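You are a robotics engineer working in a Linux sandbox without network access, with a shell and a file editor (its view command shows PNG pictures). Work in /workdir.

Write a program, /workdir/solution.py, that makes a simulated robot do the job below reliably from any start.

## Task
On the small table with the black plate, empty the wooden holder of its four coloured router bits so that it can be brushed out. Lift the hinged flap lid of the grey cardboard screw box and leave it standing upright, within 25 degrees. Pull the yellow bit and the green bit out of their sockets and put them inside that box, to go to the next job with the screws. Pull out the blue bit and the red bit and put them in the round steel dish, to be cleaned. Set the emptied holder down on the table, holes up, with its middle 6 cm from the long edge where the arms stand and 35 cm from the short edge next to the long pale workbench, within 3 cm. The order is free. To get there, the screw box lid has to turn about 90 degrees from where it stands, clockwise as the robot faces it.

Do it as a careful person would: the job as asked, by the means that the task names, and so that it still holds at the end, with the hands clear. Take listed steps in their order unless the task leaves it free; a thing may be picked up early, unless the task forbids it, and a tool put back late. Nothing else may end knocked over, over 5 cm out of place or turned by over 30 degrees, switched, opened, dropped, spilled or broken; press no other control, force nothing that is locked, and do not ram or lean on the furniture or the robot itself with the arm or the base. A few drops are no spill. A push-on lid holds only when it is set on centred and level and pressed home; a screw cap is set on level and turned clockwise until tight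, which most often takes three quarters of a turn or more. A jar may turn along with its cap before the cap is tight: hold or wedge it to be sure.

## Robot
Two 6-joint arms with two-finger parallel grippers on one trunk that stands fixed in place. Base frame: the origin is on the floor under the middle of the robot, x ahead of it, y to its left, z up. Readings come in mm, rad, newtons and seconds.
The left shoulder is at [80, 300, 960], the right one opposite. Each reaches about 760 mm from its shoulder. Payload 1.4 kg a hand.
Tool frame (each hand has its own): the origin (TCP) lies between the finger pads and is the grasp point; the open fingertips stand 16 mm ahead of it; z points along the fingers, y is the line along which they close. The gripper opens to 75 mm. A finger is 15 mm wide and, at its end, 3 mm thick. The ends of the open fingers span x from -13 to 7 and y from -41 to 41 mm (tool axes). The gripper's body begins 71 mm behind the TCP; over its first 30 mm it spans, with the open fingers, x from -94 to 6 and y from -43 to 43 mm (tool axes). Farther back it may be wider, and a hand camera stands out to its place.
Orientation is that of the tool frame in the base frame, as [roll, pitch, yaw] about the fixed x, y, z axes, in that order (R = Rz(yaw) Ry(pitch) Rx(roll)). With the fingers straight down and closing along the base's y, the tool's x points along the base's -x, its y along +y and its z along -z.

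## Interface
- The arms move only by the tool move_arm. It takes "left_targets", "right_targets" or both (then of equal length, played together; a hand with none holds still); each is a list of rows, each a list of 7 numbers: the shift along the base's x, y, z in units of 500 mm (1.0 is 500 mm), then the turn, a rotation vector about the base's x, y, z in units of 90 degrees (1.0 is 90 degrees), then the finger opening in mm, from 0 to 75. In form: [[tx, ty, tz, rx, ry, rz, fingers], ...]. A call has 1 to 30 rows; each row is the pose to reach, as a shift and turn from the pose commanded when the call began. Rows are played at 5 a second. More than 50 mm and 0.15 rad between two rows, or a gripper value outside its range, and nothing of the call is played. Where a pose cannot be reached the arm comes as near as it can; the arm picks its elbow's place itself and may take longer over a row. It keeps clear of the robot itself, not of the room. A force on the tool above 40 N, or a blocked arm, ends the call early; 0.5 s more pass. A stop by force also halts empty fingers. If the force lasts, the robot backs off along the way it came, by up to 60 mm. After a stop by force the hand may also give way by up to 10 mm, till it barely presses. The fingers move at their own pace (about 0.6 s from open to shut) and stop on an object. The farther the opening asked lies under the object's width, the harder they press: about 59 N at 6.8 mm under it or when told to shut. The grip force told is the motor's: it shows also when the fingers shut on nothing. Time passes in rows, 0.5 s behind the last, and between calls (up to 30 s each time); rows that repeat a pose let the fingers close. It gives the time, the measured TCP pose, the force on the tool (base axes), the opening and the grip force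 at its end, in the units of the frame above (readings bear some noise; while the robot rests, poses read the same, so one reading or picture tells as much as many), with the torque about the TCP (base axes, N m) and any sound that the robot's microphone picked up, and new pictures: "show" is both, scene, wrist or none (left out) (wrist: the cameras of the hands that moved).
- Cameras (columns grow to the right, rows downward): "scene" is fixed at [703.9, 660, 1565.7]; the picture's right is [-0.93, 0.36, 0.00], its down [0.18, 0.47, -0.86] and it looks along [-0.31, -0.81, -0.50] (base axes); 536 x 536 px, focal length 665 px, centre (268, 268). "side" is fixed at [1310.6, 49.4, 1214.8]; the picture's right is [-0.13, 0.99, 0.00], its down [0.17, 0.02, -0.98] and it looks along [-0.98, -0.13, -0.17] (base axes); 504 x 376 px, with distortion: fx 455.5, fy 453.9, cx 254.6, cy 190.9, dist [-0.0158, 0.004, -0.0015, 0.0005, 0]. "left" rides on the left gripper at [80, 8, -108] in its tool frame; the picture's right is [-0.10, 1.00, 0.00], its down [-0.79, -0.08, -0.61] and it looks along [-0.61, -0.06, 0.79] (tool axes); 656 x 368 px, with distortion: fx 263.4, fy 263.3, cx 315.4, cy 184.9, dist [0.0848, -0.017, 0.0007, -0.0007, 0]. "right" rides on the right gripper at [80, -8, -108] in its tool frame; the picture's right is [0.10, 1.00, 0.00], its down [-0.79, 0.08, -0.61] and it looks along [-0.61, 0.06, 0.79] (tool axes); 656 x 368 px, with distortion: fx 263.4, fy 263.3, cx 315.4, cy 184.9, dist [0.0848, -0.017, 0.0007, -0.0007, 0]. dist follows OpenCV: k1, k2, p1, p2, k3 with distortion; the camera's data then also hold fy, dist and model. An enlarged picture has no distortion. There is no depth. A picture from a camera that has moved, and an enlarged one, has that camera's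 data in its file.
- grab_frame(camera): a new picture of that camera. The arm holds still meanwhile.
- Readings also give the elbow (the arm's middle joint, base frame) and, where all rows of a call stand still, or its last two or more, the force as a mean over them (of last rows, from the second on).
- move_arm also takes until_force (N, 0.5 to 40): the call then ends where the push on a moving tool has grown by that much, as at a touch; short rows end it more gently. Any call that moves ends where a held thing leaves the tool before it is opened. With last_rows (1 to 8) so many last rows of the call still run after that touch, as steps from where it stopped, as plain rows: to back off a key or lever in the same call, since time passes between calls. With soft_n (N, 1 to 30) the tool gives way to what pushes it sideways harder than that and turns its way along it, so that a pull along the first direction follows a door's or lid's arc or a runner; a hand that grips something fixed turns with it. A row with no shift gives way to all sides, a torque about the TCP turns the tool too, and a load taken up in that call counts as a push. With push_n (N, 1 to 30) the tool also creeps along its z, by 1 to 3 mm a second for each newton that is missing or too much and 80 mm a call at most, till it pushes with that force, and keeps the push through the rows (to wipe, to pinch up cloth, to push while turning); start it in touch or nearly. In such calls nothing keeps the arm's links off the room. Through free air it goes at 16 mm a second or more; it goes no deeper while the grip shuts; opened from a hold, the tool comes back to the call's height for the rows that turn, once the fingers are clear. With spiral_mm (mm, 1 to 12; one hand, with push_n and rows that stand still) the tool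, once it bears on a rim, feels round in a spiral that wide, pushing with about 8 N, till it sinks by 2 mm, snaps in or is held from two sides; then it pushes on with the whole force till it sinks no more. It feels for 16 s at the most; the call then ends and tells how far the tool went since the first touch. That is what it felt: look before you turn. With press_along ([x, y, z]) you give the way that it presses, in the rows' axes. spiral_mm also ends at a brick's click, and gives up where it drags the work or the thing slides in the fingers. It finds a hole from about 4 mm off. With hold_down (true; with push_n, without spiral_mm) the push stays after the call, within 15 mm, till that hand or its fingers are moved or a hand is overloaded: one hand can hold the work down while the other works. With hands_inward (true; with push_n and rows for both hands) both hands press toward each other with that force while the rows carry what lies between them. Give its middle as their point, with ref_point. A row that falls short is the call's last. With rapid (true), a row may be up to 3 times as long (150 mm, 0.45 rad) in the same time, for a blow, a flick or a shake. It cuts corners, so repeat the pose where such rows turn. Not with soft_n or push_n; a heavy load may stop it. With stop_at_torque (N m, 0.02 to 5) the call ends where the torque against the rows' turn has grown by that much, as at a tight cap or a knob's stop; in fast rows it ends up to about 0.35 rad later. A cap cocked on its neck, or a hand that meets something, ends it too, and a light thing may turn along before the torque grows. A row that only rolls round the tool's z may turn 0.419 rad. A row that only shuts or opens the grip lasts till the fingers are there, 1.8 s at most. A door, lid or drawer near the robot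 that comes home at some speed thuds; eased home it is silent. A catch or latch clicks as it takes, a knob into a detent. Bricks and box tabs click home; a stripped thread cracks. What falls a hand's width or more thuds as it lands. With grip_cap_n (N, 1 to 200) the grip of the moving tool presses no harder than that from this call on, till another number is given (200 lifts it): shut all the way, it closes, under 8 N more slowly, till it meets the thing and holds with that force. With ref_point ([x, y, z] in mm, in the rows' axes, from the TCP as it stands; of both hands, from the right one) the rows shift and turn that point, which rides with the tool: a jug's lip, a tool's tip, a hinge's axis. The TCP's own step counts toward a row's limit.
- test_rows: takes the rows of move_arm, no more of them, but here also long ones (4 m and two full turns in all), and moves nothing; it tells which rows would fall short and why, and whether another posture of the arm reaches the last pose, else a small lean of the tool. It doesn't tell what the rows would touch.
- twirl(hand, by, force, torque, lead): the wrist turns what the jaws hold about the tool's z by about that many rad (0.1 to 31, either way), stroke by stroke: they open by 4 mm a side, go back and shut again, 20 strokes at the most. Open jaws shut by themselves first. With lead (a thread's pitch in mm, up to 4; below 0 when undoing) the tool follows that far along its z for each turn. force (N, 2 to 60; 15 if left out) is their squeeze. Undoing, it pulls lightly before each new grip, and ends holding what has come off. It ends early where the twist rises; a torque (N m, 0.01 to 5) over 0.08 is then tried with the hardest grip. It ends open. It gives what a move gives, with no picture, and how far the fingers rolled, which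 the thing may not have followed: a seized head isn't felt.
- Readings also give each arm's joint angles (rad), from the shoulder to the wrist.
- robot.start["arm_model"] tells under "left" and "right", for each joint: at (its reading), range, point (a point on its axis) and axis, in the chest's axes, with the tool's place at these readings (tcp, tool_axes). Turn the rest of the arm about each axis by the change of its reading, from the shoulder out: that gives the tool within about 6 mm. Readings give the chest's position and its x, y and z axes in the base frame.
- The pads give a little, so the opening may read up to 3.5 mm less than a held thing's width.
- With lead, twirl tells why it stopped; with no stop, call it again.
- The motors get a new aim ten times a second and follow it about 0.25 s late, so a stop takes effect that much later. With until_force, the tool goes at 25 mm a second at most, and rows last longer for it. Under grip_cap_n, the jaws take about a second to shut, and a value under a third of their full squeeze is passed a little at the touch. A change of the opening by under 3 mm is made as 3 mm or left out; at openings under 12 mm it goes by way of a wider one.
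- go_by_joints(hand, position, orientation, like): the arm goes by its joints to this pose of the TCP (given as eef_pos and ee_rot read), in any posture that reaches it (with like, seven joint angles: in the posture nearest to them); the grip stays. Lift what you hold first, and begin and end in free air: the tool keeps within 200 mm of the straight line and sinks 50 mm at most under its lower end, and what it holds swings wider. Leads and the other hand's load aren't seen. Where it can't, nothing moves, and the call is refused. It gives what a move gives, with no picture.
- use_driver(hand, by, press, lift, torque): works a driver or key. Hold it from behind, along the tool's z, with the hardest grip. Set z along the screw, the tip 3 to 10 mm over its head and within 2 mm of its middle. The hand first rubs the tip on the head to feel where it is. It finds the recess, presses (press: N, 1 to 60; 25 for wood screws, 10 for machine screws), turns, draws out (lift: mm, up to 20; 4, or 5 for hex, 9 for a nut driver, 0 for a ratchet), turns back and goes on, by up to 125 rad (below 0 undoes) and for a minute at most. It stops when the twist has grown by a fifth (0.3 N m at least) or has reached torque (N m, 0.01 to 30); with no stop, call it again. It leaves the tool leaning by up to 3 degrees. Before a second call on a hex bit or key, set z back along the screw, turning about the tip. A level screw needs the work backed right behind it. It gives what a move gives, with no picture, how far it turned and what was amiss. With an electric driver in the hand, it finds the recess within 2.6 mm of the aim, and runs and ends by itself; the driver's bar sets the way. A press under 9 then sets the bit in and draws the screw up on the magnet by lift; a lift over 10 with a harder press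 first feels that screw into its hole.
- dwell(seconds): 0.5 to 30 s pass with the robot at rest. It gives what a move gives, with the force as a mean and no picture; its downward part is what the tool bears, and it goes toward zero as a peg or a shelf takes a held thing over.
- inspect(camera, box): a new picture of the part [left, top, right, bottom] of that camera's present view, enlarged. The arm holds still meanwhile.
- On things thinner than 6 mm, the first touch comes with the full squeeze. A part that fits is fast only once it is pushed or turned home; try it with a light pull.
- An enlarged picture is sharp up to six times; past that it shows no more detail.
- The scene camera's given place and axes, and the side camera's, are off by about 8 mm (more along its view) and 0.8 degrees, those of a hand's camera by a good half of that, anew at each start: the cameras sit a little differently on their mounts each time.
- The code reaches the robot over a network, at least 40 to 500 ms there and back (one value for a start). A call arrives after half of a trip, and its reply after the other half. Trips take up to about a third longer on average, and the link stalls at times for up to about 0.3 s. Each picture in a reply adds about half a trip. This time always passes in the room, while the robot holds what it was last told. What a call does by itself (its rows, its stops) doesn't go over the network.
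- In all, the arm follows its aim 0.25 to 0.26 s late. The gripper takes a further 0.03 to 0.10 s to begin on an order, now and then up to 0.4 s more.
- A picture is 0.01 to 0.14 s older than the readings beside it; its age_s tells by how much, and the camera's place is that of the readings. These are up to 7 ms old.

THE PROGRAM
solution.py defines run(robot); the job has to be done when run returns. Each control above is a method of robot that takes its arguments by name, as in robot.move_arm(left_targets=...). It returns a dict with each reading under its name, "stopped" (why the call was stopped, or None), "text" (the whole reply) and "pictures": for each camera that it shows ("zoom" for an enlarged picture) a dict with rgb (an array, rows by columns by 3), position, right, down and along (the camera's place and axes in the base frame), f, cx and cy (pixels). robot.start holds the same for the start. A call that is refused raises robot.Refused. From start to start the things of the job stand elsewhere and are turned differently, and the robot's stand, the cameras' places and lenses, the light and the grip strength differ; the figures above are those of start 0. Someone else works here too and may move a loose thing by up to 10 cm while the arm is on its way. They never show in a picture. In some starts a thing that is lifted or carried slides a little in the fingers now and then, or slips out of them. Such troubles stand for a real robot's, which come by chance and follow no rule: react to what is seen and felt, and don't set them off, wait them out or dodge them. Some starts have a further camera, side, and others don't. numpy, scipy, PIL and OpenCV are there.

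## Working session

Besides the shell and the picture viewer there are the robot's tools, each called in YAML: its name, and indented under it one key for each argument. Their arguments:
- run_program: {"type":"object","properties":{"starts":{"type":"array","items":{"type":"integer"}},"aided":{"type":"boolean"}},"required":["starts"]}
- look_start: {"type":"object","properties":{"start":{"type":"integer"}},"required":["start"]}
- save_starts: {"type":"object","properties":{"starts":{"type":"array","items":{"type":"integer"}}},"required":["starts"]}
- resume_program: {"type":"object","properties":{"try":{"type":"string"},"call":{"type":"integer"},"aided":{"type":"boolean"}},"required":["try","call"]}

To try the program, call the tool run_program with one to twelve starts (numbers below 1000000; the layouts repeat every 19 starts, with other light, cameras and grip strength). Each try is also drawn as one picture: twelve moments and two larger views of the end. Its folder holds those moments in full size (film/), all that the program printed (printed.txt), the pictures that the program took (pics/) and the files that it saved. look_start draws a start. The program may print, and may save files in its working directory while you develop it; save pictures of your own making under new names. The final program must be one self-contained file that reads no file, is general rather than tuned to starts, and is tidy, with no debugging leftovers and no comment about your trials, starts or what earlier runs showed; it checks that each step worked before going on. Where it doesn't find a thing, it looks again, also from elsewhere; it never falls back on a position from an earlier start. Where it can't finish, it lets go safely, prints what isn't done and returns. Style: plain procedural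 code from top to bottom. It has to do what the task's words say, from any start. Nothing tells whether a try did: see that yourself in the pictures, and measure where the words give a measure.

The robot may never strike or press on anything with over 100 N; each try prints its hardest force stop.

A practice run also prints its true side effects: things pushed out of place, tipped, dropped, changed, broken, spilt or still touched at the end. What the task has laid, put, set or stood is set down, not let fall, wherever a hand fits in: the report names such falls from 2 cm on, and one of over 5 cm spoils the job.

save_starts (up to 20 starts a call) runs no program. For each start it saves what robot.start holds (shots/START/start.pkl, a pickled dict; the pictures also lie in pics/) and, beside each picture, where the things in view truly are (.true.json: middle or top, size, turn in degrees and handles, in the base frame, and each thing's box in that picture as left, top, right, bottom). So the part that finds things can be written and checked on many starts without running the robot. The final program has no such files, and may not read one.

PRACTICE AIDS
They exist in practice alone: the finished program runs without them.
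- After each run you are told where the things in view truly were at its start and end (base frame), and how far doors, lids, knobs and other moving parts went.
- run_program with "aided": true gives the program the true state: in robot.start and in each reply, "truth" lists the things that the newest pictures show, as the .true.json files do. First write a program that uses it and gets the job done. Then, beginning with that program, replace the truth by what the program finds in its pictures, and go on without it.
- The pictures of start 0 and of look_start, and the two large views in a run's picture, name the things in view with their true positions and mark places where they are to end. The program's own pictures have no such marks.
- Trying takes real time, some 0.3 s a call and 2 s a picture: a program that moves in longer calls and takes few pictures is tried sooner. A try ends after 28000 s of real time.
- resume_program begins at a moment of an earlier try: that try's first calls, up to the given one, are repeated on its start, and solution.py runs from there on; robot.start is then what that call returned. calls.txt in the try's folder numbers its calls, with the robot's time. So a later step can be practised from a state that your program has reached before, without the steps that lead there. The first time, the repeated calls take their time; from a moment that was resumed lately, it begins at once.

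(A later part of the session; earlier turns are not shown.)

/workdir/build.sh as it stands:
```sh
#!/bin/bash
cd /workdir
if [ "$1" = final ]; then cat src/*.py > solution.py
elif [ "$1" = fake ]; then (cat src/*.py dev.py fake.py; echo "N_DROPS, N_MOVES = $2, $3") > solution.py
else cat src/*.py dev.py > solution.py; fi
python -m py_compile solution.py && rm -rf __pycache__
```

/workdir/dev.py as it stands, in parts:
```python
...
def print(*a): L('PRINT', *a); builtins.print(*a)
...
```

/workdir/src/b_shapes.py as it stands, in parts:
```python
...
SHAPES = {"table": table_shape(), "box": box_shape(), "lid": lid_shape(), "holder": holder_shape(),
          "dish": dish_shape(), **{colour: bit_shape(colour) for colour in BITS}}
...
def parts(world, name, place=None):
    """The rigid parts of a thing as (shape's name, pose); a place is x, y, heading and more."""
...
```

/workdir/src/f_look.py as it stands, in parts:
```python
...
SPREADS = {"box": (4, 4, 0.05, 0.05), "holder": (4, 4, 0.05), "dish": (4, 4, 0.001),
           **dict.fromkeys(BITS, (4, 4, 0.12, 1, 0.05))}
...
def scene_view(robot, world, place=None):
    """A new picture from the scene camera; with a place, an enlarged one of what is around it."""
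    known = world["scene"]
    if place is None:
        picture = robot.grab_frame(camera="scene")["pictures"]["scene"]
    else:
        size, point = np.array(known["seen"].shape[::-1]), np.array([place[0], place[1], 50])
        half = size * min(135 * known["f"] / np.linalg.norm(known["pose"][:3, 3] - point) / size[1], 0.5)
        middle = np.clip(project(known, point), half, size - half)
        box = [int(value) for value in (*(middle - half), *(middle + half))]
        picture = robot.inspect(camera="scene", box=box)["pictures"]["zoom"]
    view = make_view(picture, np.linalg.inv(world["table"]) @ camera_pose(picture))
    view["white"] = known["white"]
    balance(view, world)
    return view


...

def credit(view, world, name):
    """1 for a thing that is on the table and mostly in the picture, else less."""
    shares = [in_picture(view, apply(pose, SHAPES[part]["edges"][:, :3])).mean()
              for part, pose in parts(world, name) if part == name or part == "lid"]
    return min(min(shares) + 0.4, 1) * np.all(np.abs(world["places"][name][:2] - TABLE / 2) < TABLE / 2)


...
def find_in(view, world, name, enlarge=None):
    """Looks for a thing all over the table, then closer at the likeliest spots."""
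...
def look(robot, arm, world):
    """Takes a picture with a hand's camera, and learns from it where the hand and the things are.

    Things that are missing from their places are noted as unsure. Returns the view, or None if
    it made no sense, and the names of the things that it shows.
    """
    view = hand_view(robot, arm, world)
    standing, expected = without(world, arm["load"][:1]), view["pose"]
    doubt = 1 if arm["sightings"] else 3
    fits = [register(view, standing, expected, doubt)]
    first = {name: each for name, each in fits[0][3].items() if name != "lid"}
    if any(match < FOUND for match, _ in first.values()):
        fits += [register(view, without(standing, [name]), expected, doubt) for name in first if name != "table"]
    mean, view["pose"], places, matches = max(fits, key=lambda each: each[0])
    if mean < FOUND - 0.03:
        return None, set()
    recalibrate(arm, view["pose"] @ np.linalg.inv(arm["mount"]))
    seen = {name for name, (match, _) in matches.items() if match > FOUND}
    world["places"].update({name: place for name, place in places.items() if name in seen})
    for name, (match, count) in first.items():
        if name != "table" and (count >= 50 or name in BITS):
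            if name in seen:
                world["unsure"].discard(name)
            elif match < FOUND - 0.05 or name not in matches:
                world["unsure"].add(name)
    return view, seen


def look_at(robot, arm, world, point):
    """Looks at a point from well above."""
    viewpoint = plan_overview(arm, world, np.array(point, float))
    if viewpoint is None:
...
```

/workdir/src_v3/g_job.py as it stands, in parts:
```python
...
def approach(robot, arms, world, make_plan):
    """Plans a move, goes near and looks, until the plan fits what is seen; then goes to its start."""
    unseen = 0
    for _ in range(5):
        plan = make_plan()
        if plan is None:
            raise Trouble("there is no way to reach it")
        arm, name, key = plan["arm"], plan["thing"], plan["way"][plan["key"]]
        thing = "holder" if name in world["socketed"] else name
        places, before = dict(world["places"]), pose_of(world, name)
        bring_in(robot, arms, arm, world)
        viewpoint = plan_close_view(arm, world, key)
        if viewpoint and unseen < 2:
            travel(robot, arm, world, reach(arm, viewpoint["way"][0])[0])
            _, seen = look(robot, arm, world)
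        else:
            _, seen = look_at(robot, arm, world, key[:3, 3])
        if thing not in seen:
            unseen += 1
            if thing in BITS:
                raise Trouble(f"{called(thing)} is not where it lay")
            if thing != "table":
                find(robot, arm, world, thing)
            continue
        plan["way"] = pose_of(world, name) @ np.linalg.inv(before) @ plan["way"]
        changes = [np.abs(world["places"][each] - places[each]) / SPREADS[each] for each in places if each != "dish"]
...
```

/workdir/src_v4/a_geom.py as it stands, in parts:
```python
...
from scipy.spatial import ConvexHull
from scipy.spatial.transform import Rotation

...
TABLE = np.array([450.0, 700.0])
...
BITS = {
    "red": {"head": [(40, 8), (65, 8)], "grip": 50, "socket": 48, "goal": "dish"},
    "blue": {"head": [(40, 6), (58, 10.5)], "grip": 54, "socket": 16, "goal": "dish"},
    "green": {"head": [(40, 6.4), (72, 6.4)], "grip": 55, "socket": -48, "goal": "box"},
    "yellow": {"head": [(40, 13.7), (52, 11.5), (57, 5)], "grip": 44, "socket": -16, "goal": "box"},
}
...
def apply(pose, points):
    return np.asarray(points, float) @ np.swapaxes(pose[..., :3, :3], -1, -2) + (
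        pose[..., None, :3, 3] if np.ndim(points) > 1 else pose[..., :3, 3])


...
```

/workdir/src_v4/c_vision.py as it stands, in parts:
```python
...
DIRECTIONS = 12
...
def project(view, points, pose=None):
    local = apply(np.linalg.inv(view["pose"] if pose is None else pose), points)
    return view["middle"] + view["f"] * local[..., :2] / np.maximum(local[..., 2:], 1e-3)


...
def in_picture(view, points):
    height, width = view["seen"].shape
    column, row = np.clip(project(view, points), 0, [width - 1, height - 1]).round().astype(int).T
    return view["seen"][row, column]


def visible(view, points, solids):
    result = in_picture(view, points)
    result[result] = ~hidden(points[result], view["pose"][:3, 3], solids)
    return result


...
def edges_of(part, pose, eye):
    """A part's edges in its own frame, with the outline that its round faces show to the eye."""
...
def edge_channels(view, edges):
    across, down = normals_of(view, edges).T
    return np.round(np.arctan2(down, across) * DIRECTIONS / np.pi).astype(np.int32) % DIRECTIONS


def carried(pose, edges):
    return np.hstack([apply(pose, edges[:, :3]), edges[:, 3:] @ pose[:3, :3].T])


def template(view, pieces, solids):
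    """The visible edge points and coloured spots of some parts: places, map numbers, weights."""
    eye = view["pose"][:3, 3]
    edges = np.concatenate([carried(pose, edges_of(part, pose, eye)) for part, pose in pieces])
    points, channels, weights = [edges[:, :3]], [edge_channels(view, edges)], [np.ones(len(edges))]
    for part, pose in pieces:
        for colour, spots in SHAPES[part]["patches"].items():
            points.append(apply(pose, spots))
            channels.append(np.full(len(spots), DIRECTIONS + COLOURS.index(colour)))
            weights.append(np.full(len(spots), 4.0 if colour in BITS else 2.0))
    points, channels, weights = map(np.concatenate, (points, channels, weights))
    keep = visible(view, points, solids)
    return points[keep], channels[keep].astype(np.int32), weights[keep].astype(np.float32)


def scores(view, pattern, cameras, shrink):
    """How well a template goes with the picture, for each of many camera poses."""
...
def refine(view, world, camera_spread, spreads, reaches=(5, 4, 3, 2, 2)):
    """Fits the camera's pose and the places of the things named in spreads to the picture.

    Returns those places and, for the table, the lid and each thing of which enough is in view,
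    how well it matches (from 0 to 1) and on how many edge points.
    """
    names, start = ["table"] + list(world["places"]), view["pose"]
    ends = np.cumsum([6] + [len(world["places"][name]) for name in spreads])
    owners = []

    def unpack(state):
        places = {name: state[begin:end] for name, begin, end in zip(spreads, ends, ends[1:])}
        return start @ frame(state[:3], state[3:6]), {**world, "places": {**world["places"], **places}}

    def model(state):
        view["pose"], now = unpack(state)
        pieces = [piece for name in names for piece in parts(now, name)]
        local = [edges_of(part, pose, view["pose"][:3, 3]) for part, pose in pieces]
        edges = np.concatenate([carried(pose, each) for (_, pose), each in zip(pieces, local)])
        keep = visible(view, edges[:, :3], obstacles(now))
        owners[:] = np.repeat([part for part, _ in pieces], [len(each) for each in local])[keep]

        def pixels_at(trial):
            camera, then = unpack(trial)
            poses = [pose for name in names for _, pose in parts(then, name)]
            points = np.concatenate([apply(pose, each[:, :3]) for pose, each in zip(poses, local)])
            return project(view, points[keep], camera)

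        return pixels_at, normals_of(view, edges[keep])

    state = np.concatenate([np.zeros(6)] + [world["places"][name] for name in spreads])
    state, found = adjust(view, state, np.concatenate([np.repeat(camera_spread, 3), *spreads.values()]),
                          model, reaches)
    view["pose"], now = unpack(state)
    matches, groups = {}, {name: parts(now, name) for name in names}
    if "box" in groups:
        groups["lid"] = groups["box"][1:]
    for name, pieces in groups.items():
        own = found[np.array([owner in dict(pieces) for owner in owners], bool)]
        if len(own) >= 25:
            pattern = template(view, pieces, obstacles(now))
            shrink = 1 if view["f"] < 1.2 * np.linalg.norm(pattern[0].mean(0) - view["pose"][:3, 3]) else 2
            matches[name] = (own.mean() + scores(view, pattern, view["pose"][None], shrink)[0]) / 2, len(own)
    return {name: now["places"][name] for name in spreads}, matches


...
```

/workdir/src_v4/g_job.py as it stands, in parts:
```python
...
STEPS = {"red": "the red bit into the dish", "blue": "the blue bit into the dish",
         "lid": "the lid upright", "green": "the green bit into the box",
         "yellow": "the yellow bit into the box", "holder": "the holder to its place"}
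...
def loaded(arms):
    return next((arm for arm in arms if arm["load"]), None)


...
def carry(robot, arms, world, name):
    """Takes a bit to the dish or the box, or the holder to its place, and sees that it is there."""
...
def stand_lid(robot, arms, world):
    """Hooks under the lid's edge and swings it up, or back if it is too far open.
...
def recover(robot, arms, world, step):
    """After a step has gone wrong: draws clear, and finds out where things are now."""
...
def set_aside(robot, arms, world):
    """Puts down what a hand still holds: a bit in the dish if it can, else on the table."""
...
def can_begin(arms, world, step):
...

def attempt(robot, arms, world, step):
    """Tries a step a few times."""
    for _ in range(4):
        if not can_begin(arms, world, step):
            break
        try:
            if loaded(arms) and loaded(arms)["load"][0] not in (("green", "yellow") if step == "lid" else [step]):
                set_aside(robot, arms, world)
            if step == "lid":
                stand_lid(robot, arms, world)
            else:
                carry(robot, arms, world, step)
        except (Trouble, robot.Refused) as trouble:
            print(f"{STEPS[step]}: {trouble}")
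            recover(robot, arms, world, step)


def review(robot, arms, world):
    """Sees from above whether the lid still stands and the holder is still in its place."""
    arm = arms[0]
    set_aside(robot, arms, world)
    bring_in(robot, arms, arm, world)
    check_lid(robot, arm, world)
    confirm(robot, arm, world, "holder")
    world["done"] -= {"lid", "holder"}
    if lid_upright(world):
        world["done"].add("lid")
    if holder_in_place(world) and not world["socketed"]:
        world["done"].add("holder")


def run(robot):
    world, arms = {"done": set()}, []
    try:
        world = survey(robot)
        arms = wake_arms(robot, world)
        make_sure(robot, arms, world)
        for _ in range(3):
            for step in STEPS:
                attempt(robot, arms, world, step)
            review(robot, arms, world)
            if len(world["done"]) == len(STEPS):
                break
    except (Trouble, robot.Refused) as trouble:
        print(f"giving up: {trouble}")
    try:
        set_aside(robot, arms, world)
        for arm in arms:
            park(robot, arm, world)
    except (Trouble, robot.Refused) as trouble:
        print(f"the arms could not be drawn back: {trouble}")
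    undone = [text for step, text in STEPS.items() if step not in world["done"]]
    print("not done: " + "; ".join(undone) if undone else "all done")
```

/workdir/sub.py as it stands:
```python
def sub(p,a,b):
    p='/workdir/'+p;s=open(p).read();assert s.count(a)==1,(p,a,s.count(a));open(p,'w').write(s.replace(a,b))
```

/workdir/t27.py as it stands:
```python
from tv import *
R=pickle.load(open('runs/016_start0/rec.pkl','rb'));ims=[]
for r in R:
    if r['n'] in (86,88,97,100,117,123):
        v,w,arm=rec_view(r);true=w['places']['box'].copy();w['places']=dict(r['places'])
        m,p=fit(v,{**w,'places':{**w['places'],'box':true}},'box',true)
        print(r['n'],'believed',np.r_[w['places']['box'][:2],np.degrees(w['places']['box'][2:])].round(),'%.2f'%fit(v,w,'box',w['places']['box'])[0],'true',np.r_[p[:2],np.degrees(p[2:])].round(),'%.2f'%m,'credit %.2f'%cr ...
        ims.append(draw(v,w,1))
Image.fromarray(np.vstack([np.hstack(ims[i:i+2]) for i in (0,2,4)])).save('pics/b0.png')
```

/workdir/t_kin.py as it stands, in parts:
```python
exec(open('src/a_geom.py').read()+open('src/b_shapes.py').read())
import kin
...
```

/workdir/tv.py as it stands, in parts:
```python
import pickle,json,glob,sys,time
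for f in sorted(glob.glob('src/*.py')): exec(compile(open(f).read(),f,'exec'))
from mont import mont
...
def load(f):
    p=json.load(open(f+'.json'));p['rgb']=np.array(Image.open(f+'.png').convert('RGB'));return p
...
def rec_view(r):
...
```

```bash
cd /workdir && cat > t28.py <<'EOF'
import sys,glob,pickle
SRC=sys.argv[1]
exec(open('tv.py').read().replace("'src/*.py'","SRC+'/*.py'"))
rng=np.random.default_rng(1);R=[]
for d in sorted(glob.glob('runs/01[456]_start*')):
    R+=[(d[5:],r) for r in pickle.load(open(d+'/rec.pkl','rb')) if r['ok'] and r['tool'][2,3]>130]
R=[R[i] for i in rng.permutation(len(R))[:int(sys.argv[2])]];out=[]
for run,r in R:
    v,w,arm=rec_view(r);w['unsure']=set()
    n=rng.choice(['box','box','holder','dish']);a=rng.uniform(0,6.3)
    if n not in w['places']: continue
    true=w['places'][n].copy()
    if abs(true[1])>600: continue
    share=credit(v,w,n);w['places'][n]=true+np.pad([80*np.cos(a),80*np.sin(a),0.3*(n!='dish')],(0,len(true)-3))
    def adopt(world,name,fits):
        good=lambda p:np.hypot(*(p-true)[:2])<10 and (n=='dish' or abs(np.sin(p[2]-true[2]))<0.1)
        out.append((run,r['n'],str(n),share,max([m for m,p in fits if good(p)],default=0),max([m for m,p in fits if not good(p)],default=0)));return False
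    FOUND=2;find_in(v,w,n);FOUND=0.5
pickle.dump(out,open('/tmp/ff_%s.pkl'%SRC,'wb'))
for n in ('box','holder','dish'):
    o=np.array([x[3:] for x in out if x[2]==n]);t=o[o[:,0]>0.95,1]
    print(SRC,n,len(o),'true(in view %d)'%len(t),np.percentile(t,[10,25,50,90]).round(2),'false',np.percentile(o[:,2],[50,75,90,100]).round(2),'wrong adoptions',((o[:,2]>0.5)&(o[:,2]>o[:,1])).sum(),'right',((o[:,1]>0.5)&(o[:,1]>o[:,2])).sum())
EOF
rm -rf srcA; cp -r src srcA; cat > /tmp/e.py <<'EOF'
from sub import sub
sub('src/c_vision.py','''def template(view, pieces, solids):
    """The visible edge points and coloured spots of some parts: places, map numbers, weights."""
    eye = view["pose"][:3, 3]
    edges = np.concatenate([carried(pose, edges_of(part, pose, eye)) for part, pose in pieces])
    points, channels, weights = [edges[:, :3]], [edge_channels(view, edges)], [np.ones(len(edges))]
''','''def uncrowded(view, points):
    """Weights that let edge points count only once where they lie in line with the eye."""
    pixels = project(view, points)
    spacing = 5 * view["f"] / np.linalg.norm(points - view["pose"][:3, 3], axis=1)
    return 1 / np.maximum(1 - (cdist(pixels, pixels) / spacing) ** 2, 0).sum(0)


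def template(view, pieces, solids):
    """The visible edge points and coloured spots of some parts: places, map numbers, weights."""
    eye = view["pose"][:3, 3]
    edges = np.concatenate([carried(pose, edges_of(part, pose, eye)) for part, pose in pieces])
    points, channels, weights = [edges[:, :3]], [edge_channels(view, edges)], [np.ones(len(edges))]
''')
sub('src/c_vision.py','''    keep = visible(view, points, solids)
    return points[keep], channels[keep].astype(np.int32), weights[keep].astype(np.float32)
''','''    keep = visible(view, points, solids)
    on_edges = keep & (channels < DIRECTIONS)
    weights[on_edges] = uncrowded(view, points[on_edges])
    return points[keep], channels[keep].astype(np.int32), weights[keep].astype(np.float32)
''')
sub('src/c_vision.py','''    owners = []

    def unpack''','''    used = {}

    def unpack''')
sub('src/c_vision.py','''        owners[:] = np.repeat([part for part, _ in pieces], [len(each) for each in local])[keep]
''','''        used["parts"] = np.repeat([part for part, _ in pieces], [len(each) for each in local])[keep]
        used["points"] = edges[keep, :3]
''')
sub('src/c_vision.py','''        own = found[np.array([owner in dict(pieces) for owner in owners], bool)]
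        if len(own) >= 25:
''','''        own = np.isin(used["parts"], [part for part, _ in pieces])
        weights = uncrowded(view, used["points"][own])
        if weights.sum() >= 20:
''')
sub('src/c_vision.py','''            matches[name] = (own.mean() + scores(view, pattern, view["pose"][None], shrink)[0]) / 2, len(own)
''','''            agreement = scores(view, pattern, view["pose"][None], shrink)[0]
            matches[name] = (np.average(found[own], weights=weights) + agreement) / 2, weights.sum()
''')
sub('src/a_geom.py','''from scipy.spatial.transform''','''from scipy.spatial.distance import cdist
from scipy.spatial.transform''')
EOF
PYTHONPATH=. python /tmp/e.py; (time python t28.py srcA 110 > o1.txt 2>&1 & python t28.py src 110 > o2.txt 2>&1; wait); cat o1.txt o2.txt; python t27.py
```

```text
srcA box 56 true(in view 22) [0.57 0.59 0.62 0.68] false [0.42 0.48 0.52 0.59] wrong adoptions 5 right 24
srcA holder 25 true(in view 11) [0.62 0.63 0.64 0.68] false [0.35 0.37 0.41 0.56] wrong adoptions 0 right 13
srcA dish 29 true(in view 15) [0.61 0.64 0.67 0.71] false [0.33 0.37 0.38 0.39] wrong adoptions 0 right 14
src box 56 true(in view 22) [0.57 0.59 0.61 0.66] false [0.37 0.42 0.45 0.52] wrong adoptions 1 right 24
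src holder 25 true(in view 11) [0.61 0.63 0.65 0.68] false [0.33 0.36 0.39 0.56] wrong adoptions 0 right 13
src dish 29 true(in view 15) [0.59 0.62 0.65 0.7 ] false [0.31 0.37 0.38 0.39] wrong adoptions 0 right 14
86 believed [214.  92.  96.  92.] 0.28 true [ 240.   44. -267.   93.] 0.05 credit 0.40
88 believed [328. 159. 180.  46.] 0.05 true [ 239.   45. -267.   93.] 0.05 credit 0.40
97 believed [328. 159. 180.  46.] 0.05 true [ 240.   45. -267.   93.] 0.05 credit 0.40
100 believed [322. 184. 181.  42.] 0.05 true [ 240.   45. -267.   93.] 0.05 credit 0.40
117 believed [323. 178. 180.  42.] 0.05 true [ 237.   45. -267.   93.] 0.05 credit 0.40
123 believed [321. 178. 180.  42.] 0.18 true [ 237.   46. -268.   93.] 0.00 credit 0.40
real	3m33.592s
user	3m30.335s
sys	0m0.580s
```

```bash
cd /workdir && rm -rf srcA; cp -r src srcA; cat > /tmp/e.py <<'EOF'
from sub import sub
s=open('/workdir/src/f_look.py').read()
a=s.index('def credit(');b=s.index('def adopt(')
s=s[:a]+'''def credit(view, world, name, place):
    """How likely a thing is to have got to a place, from 0 to 1.

    It has to be on the table and mostly in the picture, and not far from how it last stood.
    """
    edges = np.concatenate([apply(pose, SHAPES[part]["edges"][:, :3]) for part, pose in parts(world, name, place)])
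    belief = min(in_picture(view, edges).mean() + 0.4, 1) * np.all(np.abs(place[:2] - TABLE / 2) < TABLE / 2)
    if name in world["places"] and name not in BITS:
        change = place - world["places"][name]
        belief *= 0.96 - 0.05 * np.abs(change[2:]).sum() - max(np.hypot(*change[:2]) - 110, 0) / 1000
    return belief


def fit(view, world, name, place):
    """Fits a thing to the picture, beginning at a place: how well it matches, and where it is."""
    trial = {**world, "places": {**world["places"], name: place}}
    fitted, matches = refine(dict(view), trial, (0.01, 1e-5), {name: SPREADS[name]}, (8, 5, 3, 2))
    match, place = matches.get(name, [0])[0], fitted[name]
    stayed = name in world["places"] and np.hypot(*(place - world["places"][name])[:2]) < 10
    if name == "box" and ("lid" in matches or stayed):
        match = min(match, matches.get("lid", [0])[0] + 0.05)
    return match * (1 if stayed else credit(view, world, name, place)), place


'''+s[b:]
open('/workdir/src/f_look.py','w').write(s)
EOF
PYTHONPATH=. python /tmp/e.py; cat > t28.py <<'EOF'
import sys,glob,pickle
SRC=sys.argv[1]
exec(open('tv.py').read().replace("'src/*.py'","SRC+'/*.py'"))
rng=np.random.default_rng(1);R=[]
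for d in sorted(glob.glob('runs/01[3456]_start*')):
    for r in pickle.load(open(d+'/rec.pkl','rb')):
        if r['ok'] and r['tool'][2,3]>130 and 'box' in r['truth']:
            ray=r['pose'][:3,:3]@[0,-0.3,1];aimed=(r['pose'][:3,3]+ray*(30-r['pose'][2,3])/ray[2])[:2]
            if 25<np.hypot(*(np.array(r['truth']['box']['centre'])-r['O'])[:2]-aimed)<115 and ray[2]<-0.8: R.append((d[5:],r,aimed))
R=[R[i] for i in rng.permutation(len(R))[:int(sys.argv[2])]];out=[];n='box'
for run,r,aimed in R:
    v,w,arm=rec_view(r);w['unsure']=set();true=w['places'][n].copy()
    w['places'][n]=np.array([*aimed,true[2]+rng.uniform(-.4,.4),true[3]])
    def adopt(world,name,fits):
        good=lambda p:np.hypot(*(p-true)[:2])<10 and np.cos(p-true)[2:].min()>0.98
        out.append((run,r['n'],true[3],max([m for m,p in fits if good(p)],default=0),max([m for m,p in fits if not good(p)],default=0)));return False
    FOUND=2;find_in(v,w,n);FOUND=0.5
pickle.dump(out,open('/tmp/ff_%s.pkl'%SRC,'wb'))
for up in (0,1):
    o=np.array([x[3:] for x in out if (x[2]>0.5)==up])
    print(SRC,'lid up' if up else 'shut',len(o),'true',np.percentile(o[:,0],[10,25,50,90]).round(2),'false',np.percentile(o[:,1],[50,75,90,100]).round(2),'wrong',((o[:,1]>0.5)&(o[:,1]>o[:,0])).sum(),'right',((o[:,0]>0.5)&(o[:,0]>o[:,1])).sum())
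print([(x[0],x[1],round(x[3],2),round(x[4],2)) for x in out if x[4]>0.5 and x[4]>x[3]])
EOF
(time python t28.py srcA 70 > o1.txt 2>&1 & python t28.py src 70 > o2.txt 2>&1; wait); cat o1.txt o2.txt
```

```text
Traceback (most recent call last):
  File "/workdir/t28.py", line 21, in <module>
    print(SRC,'lid up' if up else 'shut',len(o),'true',np.percentile(o[:,0],[10,25,50,90]).round(2),'false',np.percentile(o[:,1],[50,75,90,100]).round(2),'wrong',((o[:,1]>0.5)&(o[:,1]>o[:,0])).sum(),'right',((o[:,0]>0.5)&(o[:,0]>o[:,1])).sum())
                                                                     ~^^^^^
IndexError: too many indices for array: array is 1-dimensional, but 2 were indexed
Traceback (most recent call last):
  File "/workdir/t28.py", line 21, in <module>
    print(SRC,'lid up' if up else 'shut',len(o),'true',np.percentile(o[:,0],[10,25,50,90]).round(2),'false',np.percentile(o[:,1],[50,75,90,100]).round(2),'wrong',((o[:,1]>0.5)&(o[:,1]>o[:,0])).sum(),'right',((o[:,0]>0.5)&(o[:,0]>o[:,1])).sum())
                                                                     ~^^^^^
IndexError: too many indices for array: array is 1-dimensional, but 2 were indexed
real	4m30.886s
user	4m27.002s
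sys	0m0.859s
```

```bash
cd /workdir && cat > /tmp/p.py <<'EOF'
import pickle,numpy as np
for S in ('srcA','src'):
    out=pickle.load(open('/tmp/ff_%s.pkl'%S,'rb'));o=np.array([x[3:] for x in out])
    print(S,len(o),'true',np.percentile(o[:,0],[10,25,50,90]).round(2),'false',np.percentile(o[:,1],[50,75,90,100]).round(2),'wrong',((o[:,1]>0.5)&(o[:,1]>o[:,0])).sum(),'right',((o[:,0]>0.5)&(o[:,0]>o[:,1])).sum())
    print([(x[0],x[1],round(float(x[3]),2),round(float(x[4]),2)) for x in out if x[4]>0.5 and x[4]>x[3] or x[3]<0.5])
EOF
python /tmp/p.py
```

```text
srcA 49 true [0.01 0.03 0.59 0.64] false [0.46 0.49 0.52 0.55] wrong 1 right 29
[('015_start55', 155, 0.0, 0.34), ('016_start0', 86, 0.02, 0.48), ('015_start55', 142, 0.03, 0.4), ('015_start55', 185, 0.03, 0.36), ('015_start55', 169, 0.0, 0.39), ('015_start55', 197, 0.02, 0.37), ('015_start55', 144, 0.03, 0.38), ('015_start55', 138, 0.0, 0.41), ('015_start55', 183, 0.03, 0.4), ('015_start55', 136, 0.0, 0.43), ('015_start51', 67, 0.05, 0.45), ('016_start0', 193, 0.03, 0.42), ('016_start0', 256, 0.02, 0.44), ('016_start0', 229, 0.02, 0.43), ('015_start55', 159, 0.0, 0.34), ('015_start55', 199, 0.48, 0.41), ('015_start51', 127, 0.05, 0.43), ('016_start0', 232, 0.02, 0.46), ('015_start55', 114, 0.43, 0.52), ('016_start0', 164, 0.02, 0.45)]
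src 49 true [0.34 0.49 0.6  0.65] false [0.44 0.47 0.5  0.54] wrong 0 right 35
[('015_start55', 155, 0.0, 0.34), ('016_start0', 86, 0.43, 0.44), ('015_start55', 142, 0.46, 0.39), ('015_start55', 185, 0.48, 0.42), ('015_start55', 169, 0.0, 0.39), ('015_start55', 197, 0.44, 0.49), ('015_start55', 144, 0.49, 0.42), ('015_start55', 138, 0.0, 0.38), ('015_start55', 183, 0.5, 0.43), ('015_start55', 136, 0.0, 0.42), ('016_start0', 256, 0.47, 0.41), ('016_start0', 229, 0.47, 0.38), ('015_start55', 159, 0.0, 0.34), ('015_start55', 114, 0.47, 0.5)]
```

```bash
cd /workdir && cat > /tmp/e.py <<'EOF'
from sub import sub
sub('src/f_look.py','''    world["unsure"].add(name)
    for tries in range(4):
        if name in world["places"]:
            view, _ = look_at(robot, arm, world, [*world["places"][name][:2], 30])
            if name not in world["unsure"]:
                return
''','''    before = dict(world["places"])
    world["unsure"].add(name)
    for tries in range(4):
        if name in world["places"]:
            view, _ = look_at(robot, arm, world, [*world["places"][name][:2], 30])
            if name not in world["unsure"]:
                return
            world["places"][name] = before.get(name, world["places"][name])
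''')
s=open('/workdir/src/g_job.py').read()
a=s.index('def attempt(');b=s.index('def review(')
s=s[:a]+'''def work(robot, arms, world):
    """Does the first step that can begin, again and again; each gets a few tries."""
    tries = dict.fromkeys(STEPS, 4)
    while step := next((step for step in STEPS if tries[step] and can_begin(arms, world, step)), None):
        tries[step] -= 1
        try:
            if loaded(arms) and loaded(arms)["load"][0] not in (("green", "yellow") if step == "lid" else [step]):
                set_aside(robot, arms, world)
            if step == "lid":
                stand_lid(robot, arms, world)
            else:
                carry(robot, arms, world, step)
        except (Trouble, robot.Refused) as trouble:
            print(f"{STEPS[step]}: {trouble}")
            recover(robot, arms, world, step)


'''+s[b:]
s=s.replace('''            for step in STEPS:
                attempt(robot, arms, world, step)
''','''            work(robot, arms, world)
''')
open('/workdir/src/g_job.py','w').write(s)
EOF
PYTHONPATH=. python /tmp/e.py; cat > t29.py <<'EOF'
import sys,glob,pickle
SRC=sys.argv[1]
exec(open('tv.py').read().replace("'src/*.py'","SRC+'/*.py'"))
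rng=np.random.default_rng(2);R=[]
for d in sorted(glob.glob('runs/01[45]_start*')):
    if 'start55' not in d: R+=[(d[5:],r) for r in pickle.load(open(d+'/rec.pkl','rb'))]
R=[R[i] for i in rng.permutation(len(R))[:int(sys.argv[2])]];out=[]
class Rb:
    def grab_frame(s,camera): return {'pictures':r['picture']}
_reg=register
def register(*a):
    x=_reg(*a);regs.append(x);return x
for run,r in R:
    arm,w=pickle.loads(r['before']);w['unsure']=set();regs=[]
    v,seen=look(Rb(),arm,w)
    err=np.linalg.norm((v['pose']-r['pose'])[:3,3]) if v else -1
    out.append((run,r['n'],v is not None,seen,w['unsure'],err,regs[0][3]))
pickle.dump(out,open('/tmp/lk_%s.pkl'%SRC,'wb'))
print(SRC,'failed',sum(not o[2] for o in out),'unsure',[(o[0][9:],o[1],*o[4]) for o in out if o[4]])
print('seen',{n:sum(n in o[3] for o in out) for n in ('table','box','lid','holder','dish')},'err',np.percentile([o[5] for o in out],[50,90,99,100]))
for n in ('table','box','lid','holder','dish'):
    m=np.array([o[6][n] for o in out if n in o[6]]);print(n,len(m),np.percentile(m[:,0],[1,5,25,50]).round(2),np.percentile(m[:,1],[5,25,50]).round())
EOF
(time python t29.py src_v4 220 > o1.txt 2>&1 & python t29.py src 220 > o2.txt 2>&1; wait); cat o1.txt o2.txt
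```

```text
src_v4 failed 0 unsure [('20', 10, 'holder'), ('54', 59, 'box'), ('46', 34, 'box'), ('50', 21, 'holder'), ('23', 27, 'holder'), ('21', 44, 'box')]
seen {'table': 205, 'box': 143, 'lid': 94, 'holder': 135, 'dish': 161} err [0.1  0.46 2.85 5.11]
table 206 [0.55 0.61 0.7  0.74] [ 38.  63. 100.]
box 148 [0.45 0.5  0.6  0.65] [ 33.  83. 138.]
lid 102 [0.4  0.46 0.58 0.63] [29. 41. 56.]
holder 138 [0.49 0.56 0.63 0.66] [ 48.  89. 128.]
dish 163 [0.49 0.53 0.57 0.62] [35. 47. 62.]
src failed 0 unsure [('20', 10, 'holder'), ('46', 34, 'box'), ('54', 22, 'box'), ('23', 99, 'box'), ('21', 44, 'box')]
seen {'table': 209, 'box': 140, 'lid': 89, 'holder': 135, 'dish': 159} err [0.13 0.8  3.12 5.27]
table 210 [0.52 0.58 0.69 0.74] [37. 61. 94.]
box 147 [0.45 0.5  0.59 0.65] [ 29.  71. 106.]
lid 97 [0.42 0.46 0.57 0.64] [22. 32. 40.]
holder 137 [0.51 0.56 0.62 0.67] [31. 54. 77.]
dish 163 [0.48 0.53 0.59 0.62] [25. 35. 52.]
real	1m31.692s
user	1m29.095s
sys	0m1.868s
```

```bash
cd /workdir && python - <<'EOF'
from sub import sub
sub('src/f_look.py','count >= 50','count >= 35')
EOF
./build.sh fake 2 0; tail -1 solution.py
```

```text
N_DROPS, N_MOVES = 2, 0
```

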